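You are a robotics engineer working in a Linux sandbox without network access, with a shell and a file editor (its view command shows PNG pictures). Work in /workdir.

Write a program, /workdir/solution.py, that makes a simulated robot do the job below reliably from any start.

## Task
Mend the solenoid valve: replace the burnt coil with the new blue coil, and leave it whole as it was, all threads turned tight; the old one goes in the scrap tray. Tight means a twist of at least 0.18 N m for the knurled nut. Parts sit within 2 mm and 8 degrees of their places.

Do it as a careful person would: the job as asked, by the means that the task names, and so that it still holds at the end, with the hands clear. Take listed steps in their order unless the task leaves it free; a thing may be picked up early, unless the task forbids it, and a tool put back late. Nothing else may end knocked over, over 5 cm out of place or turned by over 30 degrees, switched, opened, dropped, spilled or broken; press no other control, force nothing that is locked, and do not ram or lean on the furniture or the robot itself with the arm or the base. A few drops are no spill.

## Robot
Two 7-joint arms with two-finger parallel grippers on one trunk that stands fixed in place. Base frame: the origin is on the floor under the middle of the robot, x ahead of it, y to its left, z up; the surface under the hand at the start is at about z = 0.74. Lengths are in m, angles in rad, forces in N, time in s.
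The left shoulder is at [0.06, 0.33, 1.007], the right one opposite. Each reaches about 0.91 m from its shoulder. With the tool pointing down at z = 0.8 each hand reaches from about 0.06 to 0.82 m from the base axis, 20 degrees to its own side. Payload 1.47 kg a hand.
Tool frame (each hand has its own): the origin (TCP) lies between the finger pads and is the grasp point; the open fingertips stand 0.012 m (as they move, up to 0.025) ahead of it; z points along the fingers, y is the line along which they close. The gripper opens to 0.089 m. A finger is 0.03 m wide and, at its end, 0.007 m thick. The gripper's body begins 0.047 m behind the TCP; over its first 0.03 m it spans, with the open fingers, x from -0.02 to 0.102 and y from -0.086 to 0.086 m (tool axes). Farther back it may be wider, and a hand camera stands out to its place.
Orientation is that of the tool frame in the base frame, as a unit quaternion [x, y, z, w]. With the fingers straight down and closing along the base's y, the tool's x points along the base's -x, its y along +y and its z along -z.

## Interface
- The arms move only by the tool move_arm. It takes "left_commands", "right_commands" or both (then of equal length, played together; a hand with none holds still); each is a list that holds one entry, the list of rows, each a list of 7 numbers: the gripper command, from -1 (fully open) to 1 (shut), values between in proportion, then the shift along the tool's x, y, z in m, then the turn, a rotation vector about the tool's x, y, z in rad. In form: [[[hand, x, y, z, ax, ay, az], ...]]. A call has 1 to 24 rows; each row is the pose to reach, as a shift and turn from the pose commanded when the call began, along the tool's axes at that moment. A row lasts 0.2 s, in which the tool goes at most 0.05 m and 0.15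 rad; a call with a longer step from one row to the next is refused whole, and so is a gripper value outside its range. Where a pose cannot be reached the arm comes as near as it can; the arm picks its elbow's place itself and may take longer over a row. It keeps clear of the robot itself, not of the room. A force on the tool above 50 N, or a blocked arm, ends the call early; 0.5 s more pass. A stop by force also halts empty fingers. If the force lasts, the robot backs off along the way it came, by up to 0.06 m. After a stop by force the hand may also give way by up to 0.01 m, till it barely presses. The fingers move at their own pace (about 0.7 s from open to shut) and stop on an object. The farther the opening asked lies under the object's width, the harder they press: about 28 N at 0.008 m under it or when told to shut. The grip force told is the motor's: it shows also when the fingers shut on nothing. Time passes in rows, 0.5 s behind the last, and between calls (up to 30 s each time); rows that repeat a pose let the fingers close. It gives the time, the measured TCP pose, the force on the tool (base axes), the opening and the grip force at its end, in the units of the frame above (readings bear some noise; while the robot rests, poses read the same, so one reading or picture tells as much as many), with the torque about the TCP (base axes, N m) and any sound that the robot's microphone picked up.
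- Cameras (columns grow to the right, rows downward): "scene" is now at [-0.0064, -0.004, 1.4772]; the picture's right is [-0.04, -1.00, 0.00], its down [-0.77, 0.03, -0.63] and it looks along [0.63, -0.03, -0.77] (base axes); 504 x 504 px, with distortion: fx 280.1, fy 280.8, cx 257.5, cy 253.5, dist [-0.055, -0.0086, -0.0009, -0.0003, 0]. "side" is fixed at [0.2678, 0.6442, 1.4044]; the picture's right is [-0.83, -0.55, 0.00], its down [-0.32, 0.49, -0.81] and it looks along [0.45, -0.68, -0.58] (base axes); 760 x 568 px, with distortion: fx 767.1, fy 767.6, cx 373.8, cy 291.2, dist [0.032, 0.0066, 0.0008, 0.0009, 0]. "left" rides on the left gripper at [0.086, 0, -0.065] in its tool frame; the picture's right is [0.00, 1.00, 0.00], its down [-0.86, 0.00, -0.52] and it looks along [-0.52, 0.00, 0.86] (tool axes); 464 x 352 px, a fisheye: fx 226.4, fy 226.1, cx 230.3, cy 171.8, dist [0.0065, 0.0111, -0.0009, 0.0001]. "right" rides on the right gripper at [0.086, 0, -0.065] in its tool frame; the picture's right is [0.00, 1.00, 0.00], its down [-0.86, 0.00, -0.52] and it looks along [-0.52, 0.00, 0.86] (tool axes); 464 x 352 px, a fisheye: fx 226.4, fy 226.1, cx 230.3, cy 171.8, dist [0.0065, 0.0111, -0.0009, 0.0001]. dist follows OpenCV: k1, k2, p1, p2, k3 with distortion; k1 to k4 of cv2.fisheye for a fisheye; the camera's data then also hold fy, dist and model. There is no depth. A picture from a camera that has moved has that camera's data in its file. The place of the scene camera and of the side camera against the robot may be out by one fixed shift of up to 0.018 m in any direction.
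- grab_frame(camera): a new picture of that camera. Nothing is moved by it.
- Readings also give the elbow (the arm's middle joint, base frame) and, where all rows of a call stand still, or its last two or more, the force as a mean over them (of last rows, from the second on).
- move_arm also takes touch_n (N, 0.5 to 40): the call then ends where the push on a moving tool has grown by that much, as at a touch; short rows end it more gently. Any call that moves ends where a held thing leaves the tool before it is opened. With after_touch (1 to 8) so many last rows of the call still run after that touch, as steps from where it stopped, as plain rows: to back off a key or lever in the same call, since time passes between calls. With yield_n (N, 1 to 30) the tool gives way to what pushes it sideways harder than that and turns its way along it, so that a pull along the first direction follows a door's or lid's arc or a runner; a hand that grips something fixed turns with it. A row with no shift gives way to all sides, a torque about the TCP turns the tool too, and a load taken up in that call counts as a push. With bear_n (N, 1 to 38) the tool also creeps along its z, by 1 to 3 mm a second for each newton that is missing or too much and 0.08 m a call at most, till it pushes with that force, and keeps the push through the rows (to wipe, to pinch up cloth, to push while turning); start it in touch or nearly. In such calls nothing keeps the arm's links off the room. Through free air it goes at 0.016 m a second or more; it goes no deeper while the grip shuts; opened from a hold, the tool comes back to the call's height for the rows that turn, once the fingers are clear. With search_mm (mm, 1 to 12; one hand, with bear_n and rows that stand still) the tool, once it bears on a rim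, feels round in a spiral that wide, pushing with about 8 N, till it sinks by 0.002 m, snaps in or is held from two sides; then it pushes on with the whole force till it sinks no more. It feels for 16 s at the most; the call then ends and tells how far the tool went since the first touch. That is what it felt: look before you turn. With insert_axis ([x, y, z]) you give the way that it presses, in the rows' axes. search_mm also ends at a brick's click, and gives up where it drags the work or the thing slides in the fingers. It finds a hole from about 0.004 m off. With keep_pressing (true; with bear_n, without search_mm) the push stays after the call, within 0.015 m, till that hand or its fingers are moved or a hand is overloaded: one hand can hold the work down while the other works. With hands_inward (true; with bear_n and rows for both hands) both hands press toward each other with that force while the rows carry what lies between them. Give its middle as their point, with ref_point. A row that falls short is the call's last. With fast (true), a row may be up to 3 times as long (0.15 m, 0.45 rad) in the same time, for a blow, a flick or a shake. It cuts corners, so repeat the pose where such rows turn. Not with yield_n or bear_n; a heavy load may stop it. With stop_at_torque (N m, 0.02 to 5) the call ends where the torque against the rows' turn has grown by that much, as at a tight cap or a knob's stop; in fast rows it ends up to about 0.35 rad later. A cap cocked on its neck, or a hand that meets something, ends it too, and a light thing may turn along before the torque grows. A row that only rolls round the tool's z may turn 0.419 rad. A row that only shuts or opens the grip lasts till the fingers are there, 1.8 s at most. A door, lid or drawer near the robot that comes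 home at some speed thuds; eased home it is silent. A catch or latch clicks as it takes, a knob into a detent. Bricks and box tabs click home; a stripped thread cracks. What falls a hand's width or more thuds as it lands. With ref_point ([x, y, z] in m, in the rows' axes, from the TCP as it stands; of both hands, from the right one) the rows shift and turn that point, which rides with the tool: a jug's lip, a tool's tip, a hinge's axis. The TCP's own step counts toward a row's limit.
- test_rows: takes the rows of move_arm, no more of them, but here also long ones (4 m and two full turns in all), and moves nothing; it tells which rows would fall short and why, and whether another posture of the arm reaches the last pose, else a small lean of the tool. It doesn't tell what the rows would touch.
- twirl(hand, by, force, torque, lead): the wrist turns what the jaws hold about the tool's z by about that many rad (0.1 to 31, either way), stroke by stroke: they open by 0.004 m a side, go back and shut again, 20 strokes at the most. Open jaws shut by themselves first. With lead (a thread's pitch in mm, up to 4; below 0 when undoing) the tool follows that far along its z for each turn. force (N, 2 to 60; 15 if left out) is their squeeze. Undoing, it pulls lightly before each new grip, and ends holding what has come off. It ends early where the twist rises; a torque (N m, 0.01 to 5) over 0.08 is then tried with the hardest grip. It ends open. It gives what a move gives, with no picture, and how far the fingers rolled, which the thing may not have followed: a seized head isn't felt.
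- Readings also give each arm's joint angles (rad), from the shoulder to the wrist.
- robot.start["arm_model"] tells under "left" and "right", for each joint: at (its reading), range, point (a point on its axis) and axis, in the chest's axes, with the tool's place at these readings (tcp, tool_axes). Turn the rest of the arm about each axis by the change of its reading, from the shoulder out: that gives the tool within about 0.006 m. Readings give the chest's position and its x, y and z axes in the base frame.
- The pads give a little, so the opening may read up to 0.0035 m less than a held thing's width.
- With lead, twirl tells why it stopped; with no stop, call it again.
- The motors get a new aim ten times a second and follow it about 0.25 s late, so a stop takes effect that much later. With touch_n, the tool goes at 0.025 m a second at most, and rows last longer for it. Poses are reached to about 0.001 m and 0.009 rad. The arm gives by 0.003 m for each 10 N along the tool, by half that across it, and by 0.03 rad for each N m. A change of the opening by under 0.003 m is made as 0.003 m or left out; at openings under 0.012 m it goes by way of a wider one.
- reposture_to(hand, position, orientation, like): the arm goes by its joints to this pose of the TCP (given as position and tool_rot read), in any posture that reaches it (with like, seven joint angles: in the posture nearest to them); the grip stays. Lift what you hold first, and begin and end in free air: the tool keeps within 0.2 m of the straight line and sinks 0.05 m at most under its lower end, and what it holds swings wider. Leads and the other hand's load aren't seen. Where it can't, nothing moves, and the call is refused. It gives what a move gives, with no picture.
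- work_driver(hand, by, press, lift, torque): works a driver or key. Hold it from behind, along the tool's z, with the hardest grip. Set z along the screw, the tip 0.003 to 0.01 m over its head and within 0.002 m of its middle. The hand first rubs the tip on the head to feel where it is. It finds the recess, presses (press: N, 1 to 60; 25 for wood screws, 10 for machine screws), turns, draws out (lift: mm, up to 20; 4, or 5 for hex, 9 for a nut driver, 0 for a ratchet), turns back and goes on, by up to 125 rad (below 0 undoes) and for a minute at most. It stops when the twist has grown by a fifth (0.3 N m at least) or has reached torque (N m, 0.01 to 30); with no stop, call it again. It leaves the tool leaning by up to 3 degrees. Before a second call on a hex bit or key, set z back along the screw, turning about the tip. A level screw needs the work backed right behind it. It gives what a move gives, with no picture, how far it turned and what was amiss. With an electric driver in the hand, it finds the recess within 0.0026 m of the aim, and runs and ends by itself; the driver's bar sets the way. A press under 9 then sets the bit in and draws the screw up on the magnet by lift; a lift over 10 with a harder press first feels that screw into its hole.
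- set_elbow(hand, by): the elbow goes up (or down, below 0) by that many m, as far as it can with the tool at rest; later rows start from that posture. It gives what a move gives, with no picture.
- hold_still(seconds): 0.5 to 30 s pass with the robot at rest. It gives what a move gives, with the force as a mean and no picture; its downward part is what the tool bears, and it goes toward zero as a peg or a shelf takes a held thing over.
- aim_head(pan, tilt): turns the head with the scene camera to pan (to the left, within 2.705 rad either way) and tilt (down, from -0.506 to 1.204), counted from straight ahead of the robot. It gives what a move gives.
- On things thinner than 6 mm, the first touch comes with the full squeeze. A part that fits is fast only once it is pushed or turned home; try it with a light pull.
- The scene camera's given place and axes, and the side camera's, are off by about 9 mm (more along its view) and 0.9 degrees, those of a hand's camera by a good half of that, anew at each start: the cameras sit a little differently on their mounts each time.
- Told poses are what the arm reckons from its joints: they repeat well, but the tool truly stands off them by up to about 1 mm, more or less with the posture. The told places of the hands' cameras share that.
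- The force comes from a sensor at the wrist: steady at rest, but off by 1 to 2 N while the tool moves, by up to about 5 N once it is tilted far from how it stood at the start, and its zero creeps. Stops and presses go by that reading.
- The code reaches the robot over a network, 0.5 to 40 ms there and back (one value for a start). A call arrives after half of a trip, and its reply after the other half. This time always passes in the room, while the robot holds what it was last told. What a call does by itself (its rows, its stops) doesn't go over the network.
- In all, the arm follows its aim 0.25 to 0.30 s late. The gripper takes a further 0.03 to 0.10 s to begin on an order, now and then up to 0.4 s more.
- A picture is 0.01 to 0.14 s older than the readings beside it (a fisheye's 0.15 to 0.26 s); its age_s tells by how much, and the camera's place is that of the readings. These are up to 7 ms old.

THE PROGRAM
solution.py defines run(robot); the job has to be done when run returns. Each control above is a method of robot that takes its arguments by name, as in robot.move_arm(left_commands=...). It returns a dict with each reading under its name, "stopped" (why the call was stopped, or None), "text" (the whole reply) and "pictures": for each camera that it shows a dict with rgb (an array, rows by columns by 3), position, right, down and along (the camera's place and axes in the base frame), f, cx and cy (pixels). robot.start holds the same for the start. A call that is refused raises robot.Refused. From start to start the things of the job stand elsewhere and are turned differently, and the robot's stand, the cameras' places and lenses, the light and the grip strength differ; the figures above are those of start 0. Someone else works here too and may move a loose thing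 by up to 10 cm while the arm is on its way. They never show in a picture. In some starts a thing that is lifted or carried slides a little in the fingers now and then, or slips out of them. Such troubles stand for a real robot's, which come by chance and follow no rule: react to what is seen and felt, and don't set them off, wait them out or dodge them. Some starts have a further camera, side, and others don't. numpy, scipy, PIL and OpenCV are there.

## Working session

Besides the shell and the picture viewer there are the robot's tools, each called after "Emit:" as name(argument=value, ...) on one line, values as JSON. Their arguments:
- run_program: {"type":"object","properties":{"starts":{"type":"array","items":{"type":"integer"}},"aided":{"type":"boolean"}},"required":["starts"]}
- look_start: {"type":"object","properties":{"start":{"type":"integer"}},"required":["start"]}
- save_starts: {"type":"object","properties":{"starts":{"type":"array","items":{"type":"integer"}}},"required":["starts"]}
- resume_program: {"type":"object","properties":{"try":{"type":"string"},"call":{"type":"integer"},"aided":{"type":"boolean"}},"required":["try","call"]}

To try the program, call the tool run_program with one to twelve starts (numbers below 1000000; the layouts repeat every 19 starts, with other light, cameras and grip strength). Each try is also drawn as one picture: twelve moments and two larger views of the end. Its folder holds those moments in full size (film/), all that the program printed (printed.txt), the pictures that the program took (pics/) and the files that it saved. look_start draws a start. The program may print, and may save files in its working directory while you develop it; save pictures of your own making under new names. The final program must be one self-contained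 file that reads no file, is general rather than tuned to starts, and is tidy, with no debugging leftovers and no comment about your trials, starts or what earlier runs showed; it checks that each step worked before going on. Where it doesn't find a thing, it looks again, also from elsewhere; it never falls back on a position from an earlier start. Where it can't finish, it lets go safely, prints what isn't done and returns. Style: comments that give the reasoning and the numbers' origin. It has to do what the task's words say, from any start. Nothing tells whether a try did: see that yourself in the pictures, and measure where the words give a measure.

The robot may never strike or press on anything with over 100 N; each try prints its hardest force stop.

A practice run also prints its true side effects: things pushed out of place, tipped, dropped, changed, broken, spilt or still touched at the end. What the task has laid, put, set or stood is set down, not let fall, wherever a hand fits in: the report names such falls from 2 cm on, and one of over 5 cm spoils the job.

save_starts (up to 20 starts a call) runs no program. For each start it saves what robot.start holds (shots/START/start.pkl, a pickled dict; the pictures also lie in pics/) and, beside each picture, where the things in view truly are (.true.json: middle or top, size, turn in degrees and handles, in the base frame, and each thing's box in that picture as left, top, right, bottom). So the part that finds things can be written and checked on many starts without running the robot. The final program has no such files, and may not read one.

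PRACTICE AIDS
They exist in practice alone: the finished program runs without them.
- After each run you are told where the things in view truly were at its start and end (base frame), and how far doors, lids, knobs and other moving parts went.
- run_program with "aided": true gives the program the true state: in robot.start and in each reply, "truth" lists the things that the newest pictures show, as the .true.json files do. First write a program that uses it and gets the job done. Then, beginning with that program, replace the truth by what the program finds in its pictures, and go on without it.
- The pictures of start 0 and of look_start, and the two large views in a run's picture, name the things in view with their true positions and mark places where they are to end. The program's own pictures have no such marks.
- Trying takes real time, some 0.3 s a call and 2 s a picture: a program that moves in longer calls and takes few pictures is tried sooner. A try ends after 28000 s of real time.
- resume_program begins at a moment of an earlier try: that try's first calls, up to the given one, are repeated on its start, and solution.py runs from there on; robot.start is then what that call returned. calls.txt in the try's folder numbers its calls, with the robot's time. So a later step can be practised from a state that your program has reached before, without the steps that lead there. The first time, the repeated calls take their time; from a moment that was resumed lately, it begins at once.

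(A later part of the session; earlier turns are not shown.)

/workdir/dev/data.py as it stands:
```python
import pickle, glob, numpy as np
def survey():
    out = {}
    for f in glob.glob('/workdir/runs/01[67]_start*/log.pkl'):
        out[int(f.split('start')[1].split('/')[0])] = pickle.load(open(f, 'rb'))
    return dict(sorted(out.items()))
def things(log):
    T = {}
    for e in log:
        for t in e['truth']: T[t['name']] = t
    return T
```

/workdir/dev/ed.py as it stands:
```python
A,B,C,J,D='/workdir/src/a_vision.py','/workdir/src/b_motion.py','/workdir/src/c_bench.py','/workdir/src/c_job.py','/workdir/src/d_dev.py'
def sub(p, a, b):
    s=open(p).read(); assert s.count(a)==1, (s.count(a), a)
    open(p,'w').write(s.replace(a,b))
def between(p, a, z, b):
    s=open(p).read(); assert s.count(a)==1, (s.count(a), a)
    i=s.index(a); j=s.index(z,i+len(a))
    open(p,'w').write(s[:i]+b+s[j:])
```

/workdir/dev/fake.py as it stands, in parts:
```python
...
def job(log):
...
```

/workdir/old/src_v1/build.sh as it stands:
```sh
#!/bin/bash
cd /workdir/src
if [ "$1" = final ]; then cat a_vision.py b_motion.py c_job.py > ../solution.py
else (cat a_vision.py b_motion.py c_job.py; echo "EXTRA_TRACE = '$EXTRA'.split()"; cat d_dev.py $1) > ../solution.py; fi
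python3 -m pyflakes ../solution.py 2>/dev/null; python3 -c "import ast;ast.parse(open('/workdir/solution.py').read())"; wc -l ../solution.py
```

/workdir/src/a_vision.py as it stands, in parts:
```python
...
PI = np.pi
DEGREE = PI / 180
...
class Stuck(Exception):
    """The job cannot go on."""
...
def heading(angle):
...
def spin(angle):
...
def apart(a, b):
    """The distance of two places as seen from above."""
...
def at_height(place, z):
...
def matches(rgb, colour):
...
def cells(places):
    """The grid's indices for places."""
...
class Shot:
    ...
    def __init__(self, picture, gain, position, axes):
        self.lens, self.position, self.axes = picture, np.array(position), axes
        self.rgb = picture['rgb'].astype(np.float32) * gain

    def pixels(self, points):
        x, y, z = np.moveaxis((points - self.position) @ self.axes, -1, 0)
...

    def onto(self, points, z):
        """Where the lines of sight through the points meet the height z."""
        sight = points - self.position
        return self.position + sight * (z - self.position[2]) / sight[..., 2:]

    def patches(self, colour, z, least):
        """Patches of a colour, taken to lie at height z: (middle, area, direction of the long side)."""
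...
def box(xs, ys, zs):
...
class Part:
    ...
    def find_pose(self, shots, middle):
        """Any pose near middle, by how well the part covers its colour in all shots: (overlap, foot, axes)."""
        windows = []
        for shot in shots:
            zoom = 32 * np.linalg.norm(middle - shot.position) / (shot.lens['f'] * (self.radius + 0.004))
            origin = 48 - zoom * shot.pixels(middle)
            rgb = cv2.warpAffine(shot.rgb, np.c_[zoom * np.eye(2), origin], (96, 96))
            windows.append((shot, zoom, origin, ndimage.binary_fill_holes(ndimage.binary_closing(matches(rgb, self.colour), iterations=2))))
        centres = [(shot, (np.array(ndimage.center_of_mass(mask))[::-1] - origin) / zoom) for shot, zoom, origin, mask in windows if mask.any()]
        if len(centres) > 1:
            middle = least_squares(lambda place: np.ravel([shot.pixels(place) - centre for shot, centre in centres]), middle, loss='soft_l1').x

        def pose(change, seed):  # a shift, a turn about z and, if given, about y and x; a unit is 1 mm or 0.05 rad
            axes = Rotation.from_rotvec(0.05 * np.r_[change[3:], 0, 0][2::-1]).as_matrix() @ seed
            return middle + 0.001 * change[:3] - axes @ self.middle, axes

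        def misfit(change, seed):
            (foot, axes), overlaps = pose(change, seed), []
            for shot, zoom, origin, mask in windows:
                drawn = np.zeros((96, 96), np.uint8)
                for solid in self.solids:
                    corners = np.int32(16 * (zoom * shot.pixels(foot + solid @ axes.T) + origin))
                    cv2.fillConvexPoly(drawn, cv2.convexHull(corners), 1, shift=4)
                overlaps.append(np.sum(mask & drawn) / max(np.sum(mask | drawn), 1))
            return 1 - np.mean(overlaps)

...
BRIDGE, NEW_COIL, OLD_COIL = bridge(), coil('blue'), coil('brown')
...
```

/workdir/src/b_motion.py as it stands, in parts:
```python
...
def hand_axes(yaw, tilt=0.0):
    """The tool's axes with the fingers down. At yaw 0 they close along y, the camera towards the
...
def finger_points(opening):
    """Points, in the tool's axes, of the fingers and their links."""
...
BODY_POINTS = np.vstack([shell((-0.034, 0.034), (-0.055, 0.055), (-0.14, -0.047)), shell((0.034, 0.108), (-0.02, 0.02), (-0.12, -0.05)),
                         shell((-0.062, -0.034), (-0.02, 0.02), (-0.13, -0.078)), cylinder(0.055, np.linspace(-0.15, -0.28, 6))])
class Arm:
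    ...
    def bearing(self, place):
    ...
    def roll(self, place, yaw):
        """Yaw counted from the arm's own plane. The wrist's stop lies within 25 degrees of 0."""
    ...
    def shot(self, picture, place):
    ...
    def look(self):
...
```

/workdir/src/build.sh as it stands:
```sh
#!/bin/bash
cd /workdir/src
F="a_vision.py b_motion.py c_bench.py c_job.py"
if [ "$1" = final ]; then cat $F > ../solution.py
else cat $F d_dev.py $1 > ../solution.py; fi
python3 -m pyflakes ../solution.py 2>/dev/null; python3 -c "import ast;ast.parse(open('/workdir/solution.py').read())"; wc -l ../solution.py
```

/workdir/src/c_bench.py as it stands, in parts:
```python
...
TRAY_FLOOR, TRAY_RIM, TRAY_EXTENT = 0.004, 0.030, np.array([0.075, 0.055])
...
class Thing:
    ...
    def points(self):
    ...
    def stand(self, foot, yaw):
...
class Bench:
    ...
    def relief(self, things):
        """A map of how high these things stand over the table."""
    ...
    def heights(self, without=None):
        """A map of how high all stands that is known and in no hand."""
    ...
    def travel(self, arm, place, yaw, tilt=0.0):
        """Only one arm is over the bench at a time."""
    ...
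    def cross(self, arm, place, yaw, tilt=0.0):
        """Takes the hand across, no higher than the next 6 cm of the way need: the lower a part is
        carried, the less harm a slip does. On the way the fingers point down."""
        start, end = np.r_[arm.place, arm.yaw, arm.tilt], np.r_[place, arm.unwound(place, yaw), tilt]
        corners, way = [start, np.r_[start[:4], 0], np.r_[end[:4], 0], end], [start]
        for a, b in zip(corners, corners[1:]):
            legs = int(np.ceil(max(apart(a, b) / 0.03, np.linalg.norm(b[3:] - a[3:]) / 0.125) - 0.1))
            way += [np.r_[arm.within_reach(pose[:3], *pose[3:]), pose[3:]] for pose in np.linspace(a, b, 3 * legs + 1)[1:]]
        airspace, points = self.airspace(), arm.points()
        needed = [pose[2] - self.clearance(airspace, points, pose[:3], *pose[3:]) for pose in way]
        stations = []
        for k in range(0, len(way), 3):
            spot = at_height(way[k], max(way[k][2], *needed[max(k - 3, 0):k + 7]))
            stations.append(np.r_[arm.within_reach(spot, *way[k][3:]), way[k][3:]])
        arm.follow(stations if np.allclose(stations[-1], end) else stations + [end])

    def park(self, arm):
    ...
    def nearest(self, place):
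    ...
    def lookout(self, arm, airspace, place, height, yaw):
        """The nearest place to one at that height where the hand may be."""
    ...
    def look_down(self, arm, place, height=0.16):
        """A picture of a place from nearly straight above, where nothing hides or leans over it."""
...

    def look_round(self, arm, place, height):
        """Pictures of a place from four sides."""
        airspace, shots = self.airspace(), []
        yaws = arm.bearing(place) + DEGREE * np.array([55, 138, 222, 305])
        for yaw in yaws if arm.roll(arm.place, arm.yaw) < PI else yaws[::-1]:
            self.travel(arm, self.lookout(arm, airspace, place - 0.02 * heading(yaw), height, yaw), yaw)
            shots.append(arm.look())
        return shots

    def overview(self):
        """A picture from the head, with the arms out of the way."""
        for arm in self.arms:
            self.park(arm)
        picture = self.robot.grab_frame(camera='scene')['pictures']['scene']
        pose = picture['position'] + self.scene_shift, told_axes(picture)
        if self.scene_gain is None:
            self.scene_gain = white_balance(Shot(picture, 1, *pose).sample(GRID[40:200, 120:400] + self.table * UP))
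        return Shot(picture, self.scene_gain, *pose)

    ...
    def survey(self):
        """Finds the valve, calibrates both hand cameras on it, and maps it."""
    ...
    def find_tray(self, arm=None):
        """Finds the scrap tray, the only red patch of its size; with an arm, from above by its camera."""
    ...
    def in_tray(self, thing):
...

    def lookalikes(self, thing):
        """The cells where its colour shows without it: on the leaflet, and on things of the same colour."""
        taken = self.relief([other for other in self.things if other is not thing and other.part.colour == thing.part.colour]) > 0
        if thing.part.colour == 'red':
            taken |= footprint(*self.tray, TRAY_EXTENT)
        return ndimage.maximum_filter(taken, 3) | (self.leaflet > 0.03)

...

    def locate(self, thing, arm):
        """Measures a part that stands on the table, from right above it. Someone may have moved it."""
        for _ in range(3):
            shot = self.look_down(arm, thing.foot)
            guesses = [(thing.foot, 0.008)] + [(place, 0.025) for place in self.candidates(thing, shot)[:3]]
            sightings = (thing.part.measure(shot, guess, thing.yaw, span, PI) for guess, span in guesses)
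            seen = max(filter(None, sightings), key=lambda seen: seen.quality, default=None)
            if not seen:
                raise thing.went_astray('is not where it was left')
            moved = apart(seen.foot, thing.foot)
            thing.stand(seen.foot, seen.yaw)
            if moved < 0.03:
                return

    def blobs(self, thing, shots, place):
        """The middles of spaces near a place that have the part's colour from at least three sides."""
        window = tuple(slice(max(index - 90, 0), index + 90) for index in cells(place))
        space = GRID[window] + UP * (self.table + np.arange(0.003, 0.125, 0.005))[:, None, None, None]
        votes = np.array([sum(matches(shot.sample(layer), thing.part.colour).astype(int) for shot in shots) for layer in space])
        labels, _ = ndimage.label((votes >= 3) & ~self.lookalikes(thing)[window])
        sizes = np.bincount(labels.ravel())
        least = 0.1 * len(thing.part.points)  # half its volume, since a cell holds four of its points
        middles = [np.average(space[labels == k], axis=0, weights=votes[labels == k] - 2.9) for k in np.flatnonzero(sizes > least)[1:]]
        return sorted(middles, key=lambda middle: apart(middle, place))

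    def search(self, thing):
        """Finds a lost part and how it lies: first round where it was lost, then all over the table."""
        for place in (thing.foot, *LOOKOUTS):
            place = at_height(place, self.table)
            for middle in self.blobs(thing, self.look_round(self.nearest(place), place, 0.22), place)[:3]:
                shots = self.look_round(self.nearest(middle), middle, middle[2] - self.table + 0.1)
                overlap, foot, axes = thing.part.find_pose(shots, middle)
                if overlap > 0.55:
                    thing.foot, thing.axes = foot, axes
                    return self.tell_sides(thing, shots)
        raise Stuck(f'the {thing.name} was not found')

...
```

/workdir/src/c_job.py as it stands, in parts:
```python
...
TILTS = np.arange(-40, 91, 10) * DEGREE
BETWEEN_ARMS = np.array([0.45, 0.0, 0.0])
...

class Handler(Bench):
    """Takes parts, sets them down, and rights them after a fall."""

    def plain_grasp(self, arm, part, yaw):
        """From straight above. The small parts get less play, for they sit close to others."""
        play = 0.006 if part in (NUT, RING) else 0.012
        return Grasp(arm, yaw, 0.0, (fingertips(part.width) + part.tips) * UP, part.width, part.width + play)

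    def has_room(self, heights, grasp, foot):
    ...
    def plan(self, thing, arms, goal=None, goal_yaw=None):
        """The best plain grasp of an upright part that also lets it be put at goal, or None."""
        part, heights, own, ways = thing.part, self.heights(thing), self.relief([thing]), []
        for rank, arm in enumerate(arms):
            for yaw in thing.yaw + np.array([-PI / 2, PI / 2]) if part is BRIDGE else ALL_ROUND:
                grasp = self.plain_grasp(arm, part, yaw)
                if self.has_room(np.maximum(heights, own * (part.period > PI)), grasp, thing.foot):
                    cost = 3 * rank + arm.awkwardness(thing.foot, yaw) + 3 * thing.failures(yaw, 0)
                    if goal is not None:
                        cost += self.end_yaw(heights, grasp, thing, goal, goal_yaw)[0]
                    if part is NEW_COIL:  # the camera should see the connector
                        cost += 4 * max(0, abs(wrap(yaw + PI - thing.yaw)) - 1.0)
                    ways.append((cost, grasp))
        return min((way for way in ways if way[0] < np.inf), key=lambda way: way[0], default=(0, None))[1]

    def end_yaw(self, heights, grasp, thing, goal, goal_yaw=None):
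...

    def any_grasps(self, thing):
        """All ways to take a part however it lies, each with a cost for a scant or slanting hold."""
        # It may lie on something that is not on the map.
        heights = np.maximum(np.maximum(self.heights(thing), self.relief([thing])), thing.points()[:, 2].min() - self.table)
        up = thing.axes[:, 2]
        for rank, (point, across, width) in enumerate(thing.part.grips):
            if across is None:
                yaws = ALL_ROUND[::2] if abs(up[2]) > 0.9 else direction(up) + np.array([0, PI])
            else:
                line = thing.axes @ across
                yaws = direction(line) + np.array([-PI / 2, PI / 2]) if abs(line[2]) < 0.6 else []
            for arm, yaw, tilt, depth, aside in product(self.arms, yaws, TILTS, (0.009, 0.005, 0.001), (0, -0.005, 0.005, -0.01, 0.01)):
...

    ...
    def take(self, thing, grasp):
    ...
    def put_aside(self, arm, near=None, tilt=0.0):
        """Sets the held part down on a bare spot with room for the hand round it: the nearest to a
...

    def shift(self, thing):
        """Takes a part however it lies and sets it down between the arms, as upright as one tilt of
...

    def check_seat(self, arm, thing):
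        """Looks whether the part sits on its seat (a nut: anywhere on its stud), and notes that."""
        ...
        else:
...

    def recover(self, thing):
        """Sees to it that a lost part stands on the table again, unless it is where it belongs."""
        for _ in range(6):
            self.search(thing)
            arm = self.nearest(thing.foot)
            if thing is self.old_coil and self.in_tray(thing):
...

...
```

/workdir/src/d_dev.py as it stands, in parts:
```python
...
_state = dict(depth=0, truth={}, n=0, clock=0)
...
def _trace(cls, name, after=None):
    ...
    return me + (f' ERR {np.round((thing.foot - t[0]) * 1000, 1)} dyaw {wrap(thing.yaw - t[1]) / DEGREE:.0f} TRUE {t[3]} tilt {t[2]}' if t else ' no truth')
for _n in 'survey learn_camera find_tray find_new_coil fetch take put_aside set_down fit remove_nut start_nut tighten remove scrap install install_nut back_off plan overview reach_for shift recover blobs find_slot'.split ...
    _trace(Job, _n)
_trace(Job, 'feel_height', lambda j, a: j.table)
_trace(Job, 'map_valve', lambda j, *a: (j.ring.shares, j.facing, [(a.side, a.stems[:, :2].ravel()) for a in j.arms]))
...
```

```bash
cd /workdir; PYTHONPATH=dev python3 - <<'EOF'
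from ed import *
sub(A, '''        self.rgb = picture['rgb'].astype(np.float32) * gain
''', '''        self.rgb = picture['rgb'].astype(np.float32) * gain
        self.open = np.ones(self.rgb.shape[:2], np.uint8)  # 0 where it is blotted out
''')
sub(A, '''    def onto(self, points, z):''', '''    def blot(self, points):
        """Blots out what lies towards these points, and 3 mm round them."""
        middle = points.mean(0)
        swollen = points + 0.003 * (points - middle) / np.linalg.norm(points - middle, axis=1, keepdims=True)
        cv2.fillConvexPoly(self.open, cv2.convexHull(np.int32(np.rint(self.pixels(swollen)))), 0)
        self.rgb *= self.open[..., None]

    def onto(self, points, z):''')
between(A, "            rgb = cv2.warpAffine(shot.rgb", "        if len(centres) > 1:", '''            rgb, shown = (cv2.warpAffine(image, np.c_[zoom * np.eye(2), origin], (96, 96)) for image in (shot.rgb, shot.open))
            mask = ndimage.binary_fill_holes(ndimage.binary_closing(matches(rgb, self.colour), iterations=2))
            windows.append((shot, zoom, origin, mask, shown))
            if mask.any():
                centres.append((shot, (np.array(ndimage.center_of_mass(mask))[::-1] - origin) / zoom))
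''')
sub(A, "        windows = []\n", "        windows, centres = [], []\n")
sub(A, "for shot, zoom, origin, mask in windows:\n                drawn", "for shot, zoom, origin, mask, shown in windows:\n                drawn")
sub(A, "max(np.sum(mask | drawn), 1))", "max(np.sum(mask | drawn & shown), 1))")
between(C, "    def lookalikes(self, thing):", "    def locate(", '''    def only(self, thing, shot):
        """The shot without the other things of the part's colour."""
        for other in self.things:
            if other is not thing and other.part.colour == thing.part.colour and not other.lost:
                shot.blot(other.points())
        if thing.part is BRIDGE:
            shot.blot(at_height(self.tray[0], self.table) + box(*np.linspace(-TRAY_EXTENT, TRAY_EXTENT, 7).T, (0, TRAY_RIM)) @ spin(self.tray[1]).T)
        return shot

    def candidates(self, thing, shot):
        """Places on the table where one picture shows a patch that may be the part, nearest first.
        The leaflet's drawings of it do not count."""
        size = np.prod(np.ptp(thing.part.points[:, :2], axis=0))
        places = [at_height(place, self.table) for place, area, _ in shot.patches(thing.part.colour, self.table + thing.part.face, 0.15 * size)
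                  if area < 3 * size and self.leaflet[cells(place)] < 0.03]
        return sorted(places, key=lambda place: apart(place, thing.foot))

''')
sub(C, "shot = self.look_down(arm, thing.foot)\n", "shot = self.only(thing, self.look_down(arm, thing.foot))\n")
sub(C, "(votes >= 3) & ~self.lookalikes(thing)[window]", "(votes >= 3) & (self.leaflet[window] < 0.03)")
between(C, "    def look_round(self, arm, place, height):", "    def overview", '''    def look_round(self, thing, place, height):
        """Pictures from four sides of a place where a part may be."""
        arm, airspace, shots = self.nearest(place), self.airspace(), []
        yaws = arm.bearing(place) + DEGREE * np.array([55, 138, 222, 305])
        for yaw in yaws if arm.roll(arm.place, arm.yaw) < PI else yaws[::-1]:
            self.travel(arm, self.lookout(arm, airspace, place - 0.02 * heading(yaw), height, yaw), yaw)
            shots.append(self.only(thing, arm.look()))
        return shots

''')
sub(C, "self.look_round(self.nearest(place), place, 0.22)", "self.look_round(thing, place, 0.22)")
sub(C, "self.look_round(self.nearest(middle), middle, ", "self.look_round(thing, middle, ")
sub(C, "spot = at_height(way[k], max(way[k][2], *needed", "spot = at_height(way[k], max(0 if arm.held else way[k][2], *needed")
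sub(J, '''        for _ in range(6):
            self.search(thing)
''', '''        self.find_tray(self.nearest(self.tray[0]))  # it may have been moved, and a part may lie against it
        for _ in range(6):
            self.search(thing)
''')
sub(J, "def any_grasps(self, thing):", "def any_grasps(self, thing, heights):")
sub(J, "np.maximum(np.maximum(self.heights(thing), self.relief([thing])), thing", "np.maximum(np.maximum(heights, self.relief([thing])), thing")
between(J, "    def shift(self, thing):", "    def check_seat", '''    def righting(self, thing, heights):
        """The best grasp of a part however it lies, and the tilt of the hand that then makes it most
        upright; None if there is none. Near the table the hand tilts by a quarter turn at most."""
        ups, corners, ways = np.array([hand_axes(0, tilt)[2] for tilt in TILTS]), np.vstack(thing.part.solids), []
        for cost, grasp in self.any_grasps(thing, heights):
            turn = hand_axes(grasp.yaw, grasp.tilt).T @ thing.axes
            bottom, fingers, body = ((points @ ups.T).min(0) for points in (grasp.offset + corners @ turn.T, finger_points(grasp.width), BODY_POINTS))
            lean = np.arccos(np.clip(ups @ turn[:, 2], -1, 1))
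            costs = cost + 3 * np.maximum(lean, 5 * DEGREE) + 0.2 * np.abs(TILTS) + 100 * np.maximum(bottom - fingers, 0)
            costs[(fingers < bottom - 0.004) | (body < bottom + 0.006)] = np.inf
            ways.append((costs.min(), (grasp, TILTS[costs.argmin()])))
        return cheapest(ways)

    def shift(self, thing):
        """Takes a part however it lies and sets it down between the arms, as upright as it gets.

        Where there is no room for the fingers, a loose neighbour is shifted in its stead. Failing
        that, the map's margins are given up bit by bit; the fingers stop at a touch anyway.
        """
        loose = [other for other in self.things if not other.seated and apart(other.foot, thing.foot) < 0.1
                 and not (other is self.old_coil and other is not thing and self.in_tray(other))]
        for margin, other in product((1, 3, 5), sorted(loose, key=lambda other: apart(other.foot, thing.foot))):
            way = self.righting(other, ndimage.minimum_filter(self.heights(other), margin))
            if way:
                break
        else:
            raise Stuck(f'the {thing.name} lies where no hand can take it')
        (grasp, tilt), was_upright = way, other.upright
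        self.take(other, grasp)
        self.put_aside(grasp.arm, BETWEEN_ARMS, tilt)
        self.park(grasp.arm)  # tilting has moved its elbow
        other.lost = not was_upright
        if was_upright:
            other.stand(at_height(other.foot, self.table), other.yaw)

''')
sub(J, "        return min((way for way in ways if way[0] < np.inf), key=lambda way: way[0], default=(0, None))[1]\n", "        return cheapest(ways)\n")
sub(J, '''class Handler(Bench):''', '''def cheapest(ways):
    """Of pairs (cost, way), the way with the least finite cost, or None."""
    return min((way for way in ways if way[0] < np.inf), key=lambda way: way[0], default=(0, None))[1]


class Handler(Bench):''')
sub(J, "not other.seated and apart(other.foot, thing.foot) < 0.1\n                 and not (other is self.old_coil and other is not thing and self.in_tray(other))]", "other is thing or not other.seated and not self.in_tray(other) and apart(other.foot, thing.foot) < 0.1]")
sub(D, "for _n in 'survey learn_camera find_tray", "for _n in 'survey learn_camera")
sub(D, "_trace(Job, 'feel_height'", "_trace(Job, 'find_tray', lambda j, *a: f\"TRAY {j.tray[0]} {j.tray[1] / DEGREE:.0f} {[(x['centre'], x['yaw']) for x in _state['truth'] or [] if x['name'] == 'scrap tray'][:1]}\")\n_trace(Job, 'feel_height'")
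EOF
src/build.sh final; cat > dev/nooks.py <<'EOF'
from fake import *
import time,sys
from multiprocessing import Pool
S=survey()
E=lambda *a: Rotation.from_euler('ZYX',a,degrees=True).as_matrix()
def one(seed):
    rng=np.random.default_rng(seed); s=seed%19; j,sh,T=job(S[s])
    kind=['nut','ring','coil','bridge'][seed%4]
    t={'nut':j.nuts[0],'ring':j.ring,'coil':j.new_coil,'bridge':j.bridge}[kind]
    j.things=[x for x in j.things if x is t or x.name.startswith('other') or kind=='nut' and x is not j.new_coil or kind=='bridge' and x in (j.ring,j.old_coil) or kind=='ring' and x is j.old_coil]
    poses={'nut':[(0,0),(0,90),(0,180)],'ring':[(0,0)],'coil':[(0,0),(20,90),(20,-90)],'bridge':[(0,0),(0,180),(0,90)]}[kind]
    pose=poses[rng.integers(len(poses))]; t.axes=E(rng.uniform(0,360),*pose); t.seated=False; t.lost=True
    H=ndimage.minimum_filter(j.heights(t),3)
    on=rng.random()<.3 and kind in('nut','ring')
    for _ in range(100000):
        place=j.middle[:2]+rng.uniform(-1,1,2)*(.12,.2); t.foot=np.zeros(3); p=t.points(); t.foot=np.array([*place,.74+.04*on])-at_height(p.mean(0),p[:,2].min()); p=t.points()
        gap=p[:,2]-.74-H[cells(p)]
        near=ndimage.maximum_filter(H,7)[cells(p)].max()>.005+.04*on
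        if gap.min()>-1e-4 and near and (not on or H[cells(p.mean(0))]>.039): break
    r=next((m for m in (1,3,5) if j.righting(t,ndimage.minimum_filter(j.heights(t),m))),None)
    return kind,on,pose,r,s,np.round((place-j.middle[:2])*1000).tolist()
if __name__=='__main__':
    import collections
    with Pool(4) as p: R_=p.map(one,range(160))
    print(collections.Counter((r[0],bool(r[1]),r[3]) for r in R_))
    for r in R_:
        if r[3] is None: print(r)
EOF
cd dev; nproc; time python3 nooks.py
```

```text
1489 ../solution.py
2
Counter({('coil', False, 1): 40, ('bridge', False, 1): 38, ('ring', False, 1): 18, ('nut', False, 1): 18, ('nut', True, 1): 14, ('ring', False, 3): 7, ('ring', True, 1): 6, ('ring', True, 3): 4, ('ring', False, 5): 3, ('nut', False, 3): 3, ('nut', False, 5): 2, ('bridge', False, None): 2, ('nut', False, None): 1, ('ring', False, None): 1, ('nut', True, 3): 1, ('ring', True, 5): 1, ('nut', True, 5): 1})
('nut', False, (0, 180), None, 8, [-54.0, -20.0])
('ring', False, (0, 0), None, 0, [-25.0, -137.0])
('bridge', False, (0, 180), None, 8, [58.0, -24.0])
('bridge', False, (0, 180), None, 2, [117.0, -111.0])
real	3m25.144s
user	6m38.809s
sys	0m0.807s
```

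```bash
cd /workdir; ls; wc -l src/*.py solution.py; cat src/build.sh; cat dev/drops.py; ls runs | tail -30
```

```text
dev
old
pics
runs
shots
solution.py
src
start0
   371 src/a_vision.py
   225 src/b_motion.py
   365 src/c_bench.py
   528 src/c_job.py
   163 src/d_dev.py
  1489 solution.py
  3141 total
#!/bin/bash
cd /workdir/src
F="a_vision.py b_motion.py c_bench.py c_job.py"
if [ "$1" = final ]; then cat $F > ../solution.py
else cat $F d_dev.py $1 > ../solution.py; fi
python3 -m pyflakes ../solution.py 2>/dev/null; python3 -c "import ast;ast.parse(open('/workdir/solution.py').read())"; wc -l ../solution.py

# dev only: lets the carried part fall now and then, to practise the recovery
_P = 0.3
_rng = np.random.default_rng()
_play = Arm.play
def _dplay(self, poses, **options):
    names = [f.name for f in traceback.extract_stack()]
    if self.held and 'cross' in names and len(poses) > 2 and _rng.random() < (_P / 2 if 'recover' in names else _P):
        k = int(_rng.integers(0, len(poses) - 1))
        thing, self.held = self.held, None
        _log('DROP', thing.name, 'row', k, 'of', len(poses), poses[k][1])
        try: _play(self, poses[:k] + [(self.held_width + 0.02, *p[1:]) for p in poses[k:k + 3]])
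        except Mishap: pass
        thing.foot, thing.axes = self.place + self.axes @ self.offset, self.axes @ self.turn
        raise thing.went_astray('was dropped for practice')
    return _play(self, poses, **options)
Arm.play = _dplay
032_start0
032_start1
032_start3
032_start4
032_start5
032_start6
033_start1007
033_start1008
034_start3
035_start3
036_start10
036_start11
036_start12
036_start13
036_start14
036_start15
036_start16
036_start17
036_start18
036_start2
036_start7
036_start9
037_start2000
037_start2001
037_start2002
037_start2003
037_start2004
037_start2005
037_start2006
037_start2007
```

```bash
cd /workdir; cat src/a_vision.py
```

```text
"""Mend the solenoid valve: swap its burnt coil for the new blue one.

The valve has two stems. Each carries a coil and a seal ring; a bridge lies across both and two
knurled nuts hold it down. Nuts, bridge and the burnt coil's ring are laid on the table, the
burnt coil goes into the scrap tray, and all is put back in reverse order around the new coil.

The fits leave about a millimetre, less than the cameras' told places are good for. So each hand
camera is first calibrated on the two nuts, and each part is measured before it is taken and again
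in the fingers. Lengths are in m, angles in rad, places in the base frame.
"""
from collections import namedtuple
from functools import lru_cache
from itertools import product

import cv2
import numpy as np
from scipy import ndimage
from scipy.optimize import least_squares, minimize
from scipy.spatial import ConvexHull
from scipy.spatial.transform import Rotation

PI = np.pi
DEGREE = PI / 180
UP = np.array([0.0, 0.0, 1.0])

# The valve's measures; heights count from the table.
STEM_GAP = 0.072
BODY_TOP = 0.040
STUD_TOP = 0.100
PITCH = 0.00125  # an M8 thread


class Mishap(Exception):
    """A step went wrong in a way that a new look and a new try may put right."""


class Stuck(Exception):
    """The job cannot go on."""


def wrap(angle):
    return (angle + PI) % (2 * PI) - PI


def heading(angle):
    return np.array([np.cos(angle), np.sin(angle), 0.0])


def spin(angle):
    return np.c_[heading(angle), heading(angle + PI / 2), UP]


def direction(vector):
    return np.arctan2(vector[1], vector[0])


def apart(a, b):
    """The distance of two places as seen from above."""
    return np.hypot(a[0] - b[0], a[1] - b[1])


def at_height(place, z):
    return np.array([place[0], place[1], z])


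# ---------------------------------------------------------------------------------- seeing

# For each colour: a mix of red, green and blue that is high for it but not for grey or the table;
# its ranges of log(red / green) and log(blue / green), which shading leaves alone; its brightest green.
COLOURS = {
    'brass': ((0, 1, -1), (-0.12, 0.6), (-9, -0.6), 999),
    'red': ((1, -1, 0), (0.5, 9), (-0.5, 0.4), 999),
    'blue': ((-0.5, -0.5, 1), (-9, 0), (0.22, 9), 999),
    'green': ((-1.3, 1, -0.1), (-9, -0.42), (-9, -0.1), 999),
    'brown': ((1, -0.6, -0.6), (0.08, 0.5), (-0.6, -0.03), 80),
    'table': ((-1, 1, 0), (-0.33, -0.04), (-0.25, 0.02), 999),
}
TABLE_RGB = 100 * np.exp([-0.15, 0, -0.11])  # the table's green under a light that leaves paper white

# The part of the table that is searched and mapped, as a grid of cells.
CELL = 0.0025
GRID = np.dstack(np.meshgrid(np.arange(0.2, 1.0, CELL), np.arange(-0.6, 0.7, CELL), 0.0, indexing='ij'))


def tint(rgb, colour):
    """How much of a colour there is. Gamma is undone, so that blur does not shift an edge."""
    return (rgb / 100) ** 2.2 @ np.float32(COLOURS[colour][0])


def matches(rgb, colour):
    _, reds, blues, brightest = COLOURS[colour]
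    red, green, blue = np.moveaxis(np.log(rgb + 1), -1, 0)
    lit = (rgb.max(-1) > 14) & (rgb[..., 1] < brightest)  # darker pixels are mostly grain
    return lit & (reds[0] < red - green) & (red - green < reds[1]) & (blues[0] < blue - green) & (blue - green < blues[1])


def white_balance(table_pixels):
    """Gains that undo a camera's colour cast, from pixels that mostly show the table."""
    return np.float32(TABLE_RGB / np.maximum(np.median(table_pixels.reshape(-1, 3), axis=0), 1))


def told_axes(picture):
    return np.c_[picture['right'], picture['down'], picture['along']]


def cells(places):
    """The grid's indices for places."""
    index = np.rint((np.asarray(places)[..., :2] - GRID[0, 0, :2]) / CELL).astype(int)
    return tuple(np.moveaxis(np.clip(index, 0, np.array(GRID.shape[:2]) - 1), -1, 0))


class Shot:
    """A picture, with the place and axes (right, down, along) of the camera that took it."""

    def __init__(self, picture, gain, position, axes):
        self.lens, self.position, self.axes = picture, np.array(position), axes
        self.rgb = picture['rgb'].astype(np.float32) * gain
        self.open = np.ones(self.rgb.shape[:2], np.uint8)  # 0 where it is blotted out

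    def pixels(self, points):
        x, y, z = np.moveaxis((points - self.position) @ self.axes, -1, 0)
        k = self.lens['dist']
        off_axis = np.hypot(x, y) + 1e-12
        angle = np.arctan2(off_axis, z)
        if self.lens['model'] == 'fisheye':
            scale = angle * np.polyval([*k[3::-1], 1], angle ** 2) / off_axis
            u, v = x * scale, y * scale
        else:
            scale = np.tan(np.minimum(angle, 1.1)) / off_axis  # farther out the lens model folds back
            x, y = x * scale, y * scale
            r2 = x * x + y * y
            scale = np.polyval([k[4], k[1], k[0], 1], r2) + 2 * (k[2] * y + k[3] * x)
            u, v = x * scale + k[3] * r2, y * scale + k[2] * r2
        return np.stack([self.lens['f'] * u + self.lens['cx'], self.lens['fy'] * v + self.lens['cy']], -1)

    def sample(self, points):
        """The colours seen towards a 2-d array of points; black outside the picture."""
        return cv2.remap(self.rgb, self.pixels(points).astype(np.float32), None, cv2.INTER_LINEAR)

    def blot(self, points):
        """Blots out what lies towards these points, and 3 mm round them."""
        middle = points.mean(0)
        swollen = points + 0.003 * (points - middle) / np.linalg.norm(points - middle, axis=1, keepdims=True)
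        cv2.fillConvexPoly(self.open, cv2.convexHull(np.int32(np.rint(self.pixels(swollen)))), 0)
        self.rgb *= self.open[..., None]

    def onto(self, points, z):
        """Where the lines of sight through the points meet the height z."""
        sight = points - self.position
        return self.position + sight * (z - self.position[2]) / sight[..., 2:]

    def patches(self, colour, z, least):
        """Patches of a colour, taken to lie at height z: (middle, area, direction of the long side)."""
        mask = matches(self.sample(GRID + z * UP), colour).astype(np.uint8)
        mask = cv2.morphologyEx(mask, cv2.MORPH_CLOSE, np.ones((3, 3), np.uint8))
        found = []
        for contour in cv2.findContours(mask.T.copy(), cv2.RETR_EXTERNAL, cv2.CHAIN_APPROX_NONE)[0]:
            area = (cv2.contourArea(contour) + len(contour) / 2) * CELL ** 2
            if area > least:
                middle, sides, angle = cv2.minAreaRect(contour)
                place = at_height(GRID[0, 0, :2] + CELL * np.array(middle), z)
                found.append((place, area, angle * DEGREE + (sides[1] > sides[0]) * PI / 2))
        return sorted(found, key=lambda patch: -patch[1])


def rim(radius, z, wall=0.0, x=0.0):
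    """Edge points of a round top face, or of a hole in it if the radius is negative.

    A row is the point, its level normal away from the material, and how far down the outline
    moves where the wall under the edge faces the camera (0 if the edge itself stays distinct).
    """
    outward = np.array([heading(a) for a in np.arange(48) * PI / 24])
    return np.c_[abs(radius) * outward + [x, 0, z], np.sign(radius) * outward, np.full(48, wall)]


def side(start, end, z, wall, count):
    """Edge points, as in rim, along a straight side that has the material on its left."""
    normal = heading(direction(np.subtract(end, start)) - PI / 2)
    return np.array([[*point, z, *normal, wall] for point in np.linspace(start, end, count)])


def cylinder(radius, zs):
    return np.array([at_height(radius * heading(a), z) for a in np.arange(16) * PI / 8 for z in zs])


def box(xs, ys, zs):
    return np.array(list(product(xs, ys, zs)))


class Part:
    """What a kind of part looks like and where it can be held, in its own axes.

    Their origin is its foot, the middle of its underside.
    """

    def __init__(self, colour, edges, solids, period, tips, grips, shut=0.0):
        self.colour, self.edges, self.solids = colour, np.vstack(edges), solids
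        self.period = period  # the turn after which it looks the same; 0 if it is round
        self.tips = tips  # the fingertips' height when it stands upright and is held by its first grip
        self.grips = grips  # (point, line along which the fingers close or None for any diameter, width)
        self.shut = shut  # the opening asked to hold it; at 0 the jaws press hardest
        self.width, self.face = grips[0][2], self.edges[0, 2]  # it is found by the face at that height
        lattice = np.mgrid[-0.06:0.06:0.002, -0.02:0.021:0.002, 0:0.05:0.002].reshape(3, -1).T
        inside = [np.all(np.c_[lattice, np.ones(len(lattice))] @ ConvexHull(solid).equations.T < 1e-6, axis=1) for solid in solids]
        self.points = np.vstack([lattice[np.any(inside, axis=0)], *solids])
        self.middle, self.radius = self.points.mean(0), np.linalg.norm(self.points[:, :2], axis=1).max()

    def outline(self, shot, foot, yaw):
        points, normals = foot + self.edges[:, :3] @ spin(yaw).T, self.edges[:, 3:6] @ spin(yaw).T
        facing = np.sum((shot.position - points) * normals, axis=1) > 0
        return points - np.outer(facing * self.edges[:, 6], UP), normals

    def search(self, shot, foot, span, yaws):
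        """The best match of the upright part's outline within span of foot, to 1 mm: (score, foot, yaw)."""
        z, step = foot[2] + self.face, 0.001
        half = int(1.1 * self.radius / step) + 15
        n = int(span / step) + half
        i, j = np.mgrid[-n:n + 1, -n:n + 1]
        rgb = shot.sample(at_height(foot, z) + step * np.dstack([i, j, 0 * i]))
        level, mask = np.maximum(tint(rgb, self.colour), 0), matches(rgb, self.colour).astype(np.float32)
        best = (-np.inf, foot, yaws[0])
        for yaw in yaws:
            points, normals = self.outline(shot, foot, yaw)
            inner, outer = bands = np.zeros((2, 2 * half + 1, 2 * half + 1), np.float32)
            for band, shift in zip(bands, (-0.0015, 0.0015)):
                index = np.rint((shot.onto(points + shift * normals, z) - foot)[:, :2] / step).astype(int) + half
                np.add.at(band, tuple(np.clip(index, 0, 2 * half).T), 1 / len(index))
            inside, outside, share = (cv2.matchTemplate(image, band, cv2.TM_CCORR)
                                      for image, band in ((level, inner), (level, outer), (mask, inner)))
            score = share * (inside - outside) / (inside + 0.01)
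            a, b = np.unravel_index(score.argmax(), score.shape)
            if score[a, b] > best[0]:
                best = (score[a, b], foot + step * np.array([a + half - n, b + half - n, 0]), yaw)
        return best

    def refine(self, shot, foot, yaw, may_turn):
        """Fits the outline to the picture's edges: (share of it that fits, foot, yaw)."""
        steps, rows = np.linspace(-0.003, 0.003, 61), np.arange(len(self.edges))
        swell = 0.0  # sharpening and glare move all edges outward or inward alike
        stiffness = np.array([0.01, 0.01, 0.0003 if may_turn else 100, 1]) ** 2
        for reach in (0.0015, 0.001, 0.0007, 0.0007):
            points, normals = self.outline(shot, foot, yaw)
            rgb = shot.sample(points[:, None] + normals[:, None] * (steps + swell)[:, None])
            level = tint(rgb, self.colour)
            fall = -ndimage.gaussian_filter1d(level, 3, axis=1, order=1)
            edge = np.argmax(fall * np.exp(-(steps / reach) ** 2 / 8), axis=1)
            inner, outer = (rows, np.maximum(edge - 12, 0)), (rows, np.minimum(edge + 12, 60))
            contrast = (level[inner] - level[outer]) / max(np.median(level[:, 15]), 0.005)
            distinct = matches(rgb[inner], self.colour) * np.clip(2 * contrast, 0, 1)
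            # How far each edge point moves along its normal with x, y, yaw and swell.
            effect = np.c_[normals[:, :2], np.cross(points - foot, normals)[:, 2], 1 + 0 * rows]
            change = np.zeros(4)
            for _ in range(6):
                weight = distinct / (1 + (2 * (steps[edge] - effect @ change) / reach) ** 2) ** 2
                change = np.linalg.solve(effect.T * weight @ effect + np.diag(stiffness),
                                         effect.T * weight @ steps[edge] - stiffness * [0, 0, 0, swell])
            foot, yaw, swell = foot + at_height(change, 0), yaw + change[2], swell + change[3]
        return weight.mean(), foot, yaw

    def measure(self, shot, foot, yaw, span, swing=0.0):
        """The upright part within span and swing of a guess, at the guess's height; None if there is none."""
        count = int(min(swing, self.period / 2) / (4 * DEGREE))
        score, foot, yaw = self.search(shot, foot, span, yaw + 4 * DEGREE * np.arange(-count, count + 1))
        share, foot, yaw = self.refine(shot, foot, yaw, count > 0)
        return Sighting(foot, yaw, score * share) if score > 0.3 and share > 0.2 else None

    def measure_height(self, shot, foot, yaw):
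        """As measure, for a part that is on the upright line through foot, at a height within 15 mm.

        Seen at a slant, a change of height looks like a shift towards the camera or away from it.
        """
        for span in (0.015, 0.003, 0.003):
            seen = self.measure(shot, foot, yaw, span)
            if not seen:
                return None
            sight = foot + self.face * UP - shot.position
            foot = foot - UP * sight[2] * ((seen.foot - foot) @ sight) / (sight[:2] @ sight[:2])
        return seen

    def find_pose(self, shots, middle):
        """Any pose near middle, by how well the part covers its colour in all shots: (overlap, foot, axes)."""
        windows, centres = [], []
        for shot in shots:
            zoom = 32 * np.linalg.norm(middle - shot.position) / (shot.lens['f'] * (self.radius + 0.004))
            origin = 48 - zoom * shot.pixels(middle)
            rgb, shown = (cv2.warpAffine(image, np.c_[zoom * np.eye(2), origin], (96, 96)) for image in (shot.rgb, shot.open))
            mask = ndimage.binary_fill_holes(ndimage.binary_closing(matches(rgb, self.colour), iterations=2))
            windows.append((shot, zoom, origin, mask, shown))
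            if mask.any():
                centres.append((shot, (np.array(ndimage.center_of_mass(mask))[::-1] - origin) / zoom))
        if len(centres) > 1:
            middle = least_squares(lambda place: np.ravel([shot.pixels(place) - centre for shot, centre in centres]), middle, loss='soft_l1').x

        def pose(change, seed):  # a shift, a turn about z and, if given, about y and x; a unit is 1 mm or 0.05 rad
            axes = Rotation.from_rotvec(0.05 * np.r_[change[3:], 0, 0][2::-1]).as_matrix() @ seed
            return middle + 0.001 * change[:3] - axes @ self.middle, axes

        def misfit(change, seed):
            (foot, axes), overlaps = pose(change, seed), []
            for shot, zoom, origin, mask, shown in windows:
                drawn = np.zeros((96, 96), np.uint8)
                for solid in self.solids:
                    corners = np.int32(16 * (zoom * shot.pixels(foot + solid @ axes.T) + origin))
                    cv2.fillConvexPoly(drawn, cv2.convexHull(corners), 1, shift=4)
                overlaps.append(np.sum(mask & drawn) / max(np.sum(mask | drawn & shown), 1))
            return 1 - np.mean(overlaps)

        def improve(change, seed, rounds):
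            simplex = change + np.vstack([0 * change, 4 * np.eye(len(change))])
            found = minimize(misfit, change, (seed,), 'Nelder-Mead', options=dict(initial_simplex=simplex, maxfev=rounds))
            return found.fun, found.x, seed

        # It most likely lies square, on any of its six sides. A slant has to fit clearly better.
        square = []
        for face in Rotation.from_rotvec(PI / 2 * np.array([(0, 0, 0), (2, 0, 0), (1, 0, 0), (-1, 0, 0), (0, 1, 0), (0, -1, 0)])).as_matrix():
            seeds = sorted((spin(yaw) @ face for yaw in np.arange(24) * PI / 12), key=lambda seed: misfit(np.zeros(4), seed))
            square += [improve(np.zeros(4), seed, 120) for seed in seeds[:2]]
        square.sort(key=lambda fit: fit[0])
        slanted = [improve(np.r_[change, 0, 0], seed, 300) for _, change, seed in square[:6]]
        least, change, seed = min(square + slanted, key=lambda fit: fit[0] + 0.04 * (len(fit[1]) > 4))
        return 1 - least, *pose(change, seed)


Sighting = namedtuple('Sighting', 'foot yaw quality')


def coil(colour):
    """A coil is 39 mm across, less the chamfer of its top; its connector points along its own x."""
    connector = [side((0.021, -0.008), (0.031, -0.008), 0.019, 0.017, 12), side((0.031, 0.008), (0.021, 0.008), 0.019, 0.017, 12),
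                 side((0.0325, -0.006), (0.0325, 0.006), 0.019, 0.017, 8)]
    return Part(colour, [rim(0.0184, 0.042), rim(-0.0074, 0.042), *connector],
                [cylinder(0.0195, (0, 0.042)), box((0.018, 0.0325), (-0.008, 0.008), (0.002, 0.019))],
                2 * PI, 0.024, [((0, 0, z), None, 0.039) for z in (0.021, 0.031, 0.011)] + [((0, 0, 0.021), (0, 0, 1), 0.042)])


def bridge():
    """Its plate is 112 by 34 mm; the handle hides the middle of the long sides."""
    half = [rim(-0.005, 0.005, x=STEM_GAP / 2), side((0.018, -0.017), (0.048, -0.017), 0.005, 0.005, 12),
            side((0.056, -0.009), (0.056, 0.009), 0.005, 0.005, 12), side((0.048, 0.017), (0.018, 0.017), 0.005, 0.005, 12)]
    return Part('red', half + [edges * [-1, -1, 1, -1, -1, 1, 1] for edges in half],
                [box((-0.056, 0.056), (-0.017, 0.017), (0, 0.005)), box((-0.007, 0.007), (-0.017, 0.017), (0.005, 0.023))], PI, 0.008,
                [((0, y, 0.016), (1, 0, 0), 0.014) for y in (0, -0.01, 0.01)] + [((x, 0, 0.0025), (0, 1, 0), 0.034) for x in (0, -0.035, 0.035)])


# A nut stands on a narrow collar under its knurl. The rubber ring is pinched lightly, so that it stays round.
NUT = Part('brass', [rim(0.0135, 0.016), rim(-0.0046, 0.016)], [cylinder(0.0135, (0.004, 0.016)), cylinder(0.0088, (0, 0.004))],
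           0, 0.003, [((0, 0, 0.010), None, 0.028), ((0, 0, 0.008), (0, 0, 1), 0.016)])
UPTURNED_NUT = Part('brass', [rim(-0.0046, 0.016), rim(0.0088, 0.016), rim(0.0135, 0.012)], NUT.solids, 0, 0.003, NUT.grips)
RING = Part('green', [rim(0.0135, 0.005, 0.004), rim(-0.007, 0.005)], [cylinder(0.0135, (0, 0.005))],
            0, 0.0008, [((0, 0, 0.0025), None, 0.028)], shut=0.0255)
BRIDGE, NEW_COIL, OLD_COIL = bridge(), coil('blue'), coil('brown')

# The stack on a stem, from the body up.
RING_SEAT = BODY_TOP + NEW_COIL.face
BRIDGE_SEAT = RING_SEAT + RING.face
NUT_SEAT = BRIDGE_SEAT + BRIDGE.face
NUT_TOP = NUT_SEAT + NUT.face


def find_nuts(shot, z):
    """The tops, at height z, of two brass patches a stem gap apart with red between them.

    The leaflet's drawings of the valve are smaller than life, so they do not pass.
    """
    patches = [place for place, area, _ in shot.patches('brass', z, 0.0002) if area < 0.0015]
    for k, a in enumerate(patches):
        for b in patches[:k]:
            between = np.linspace(a, b, 21)[None, 7:14]
            if abs(apart(a, b) - STEM_GAP) < 0.012 and matches(shot.sample(between), 'red').mean() > 0.5:
                return np.array(sorted([a, b], key=lambda place: place[1]))
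    return None
```

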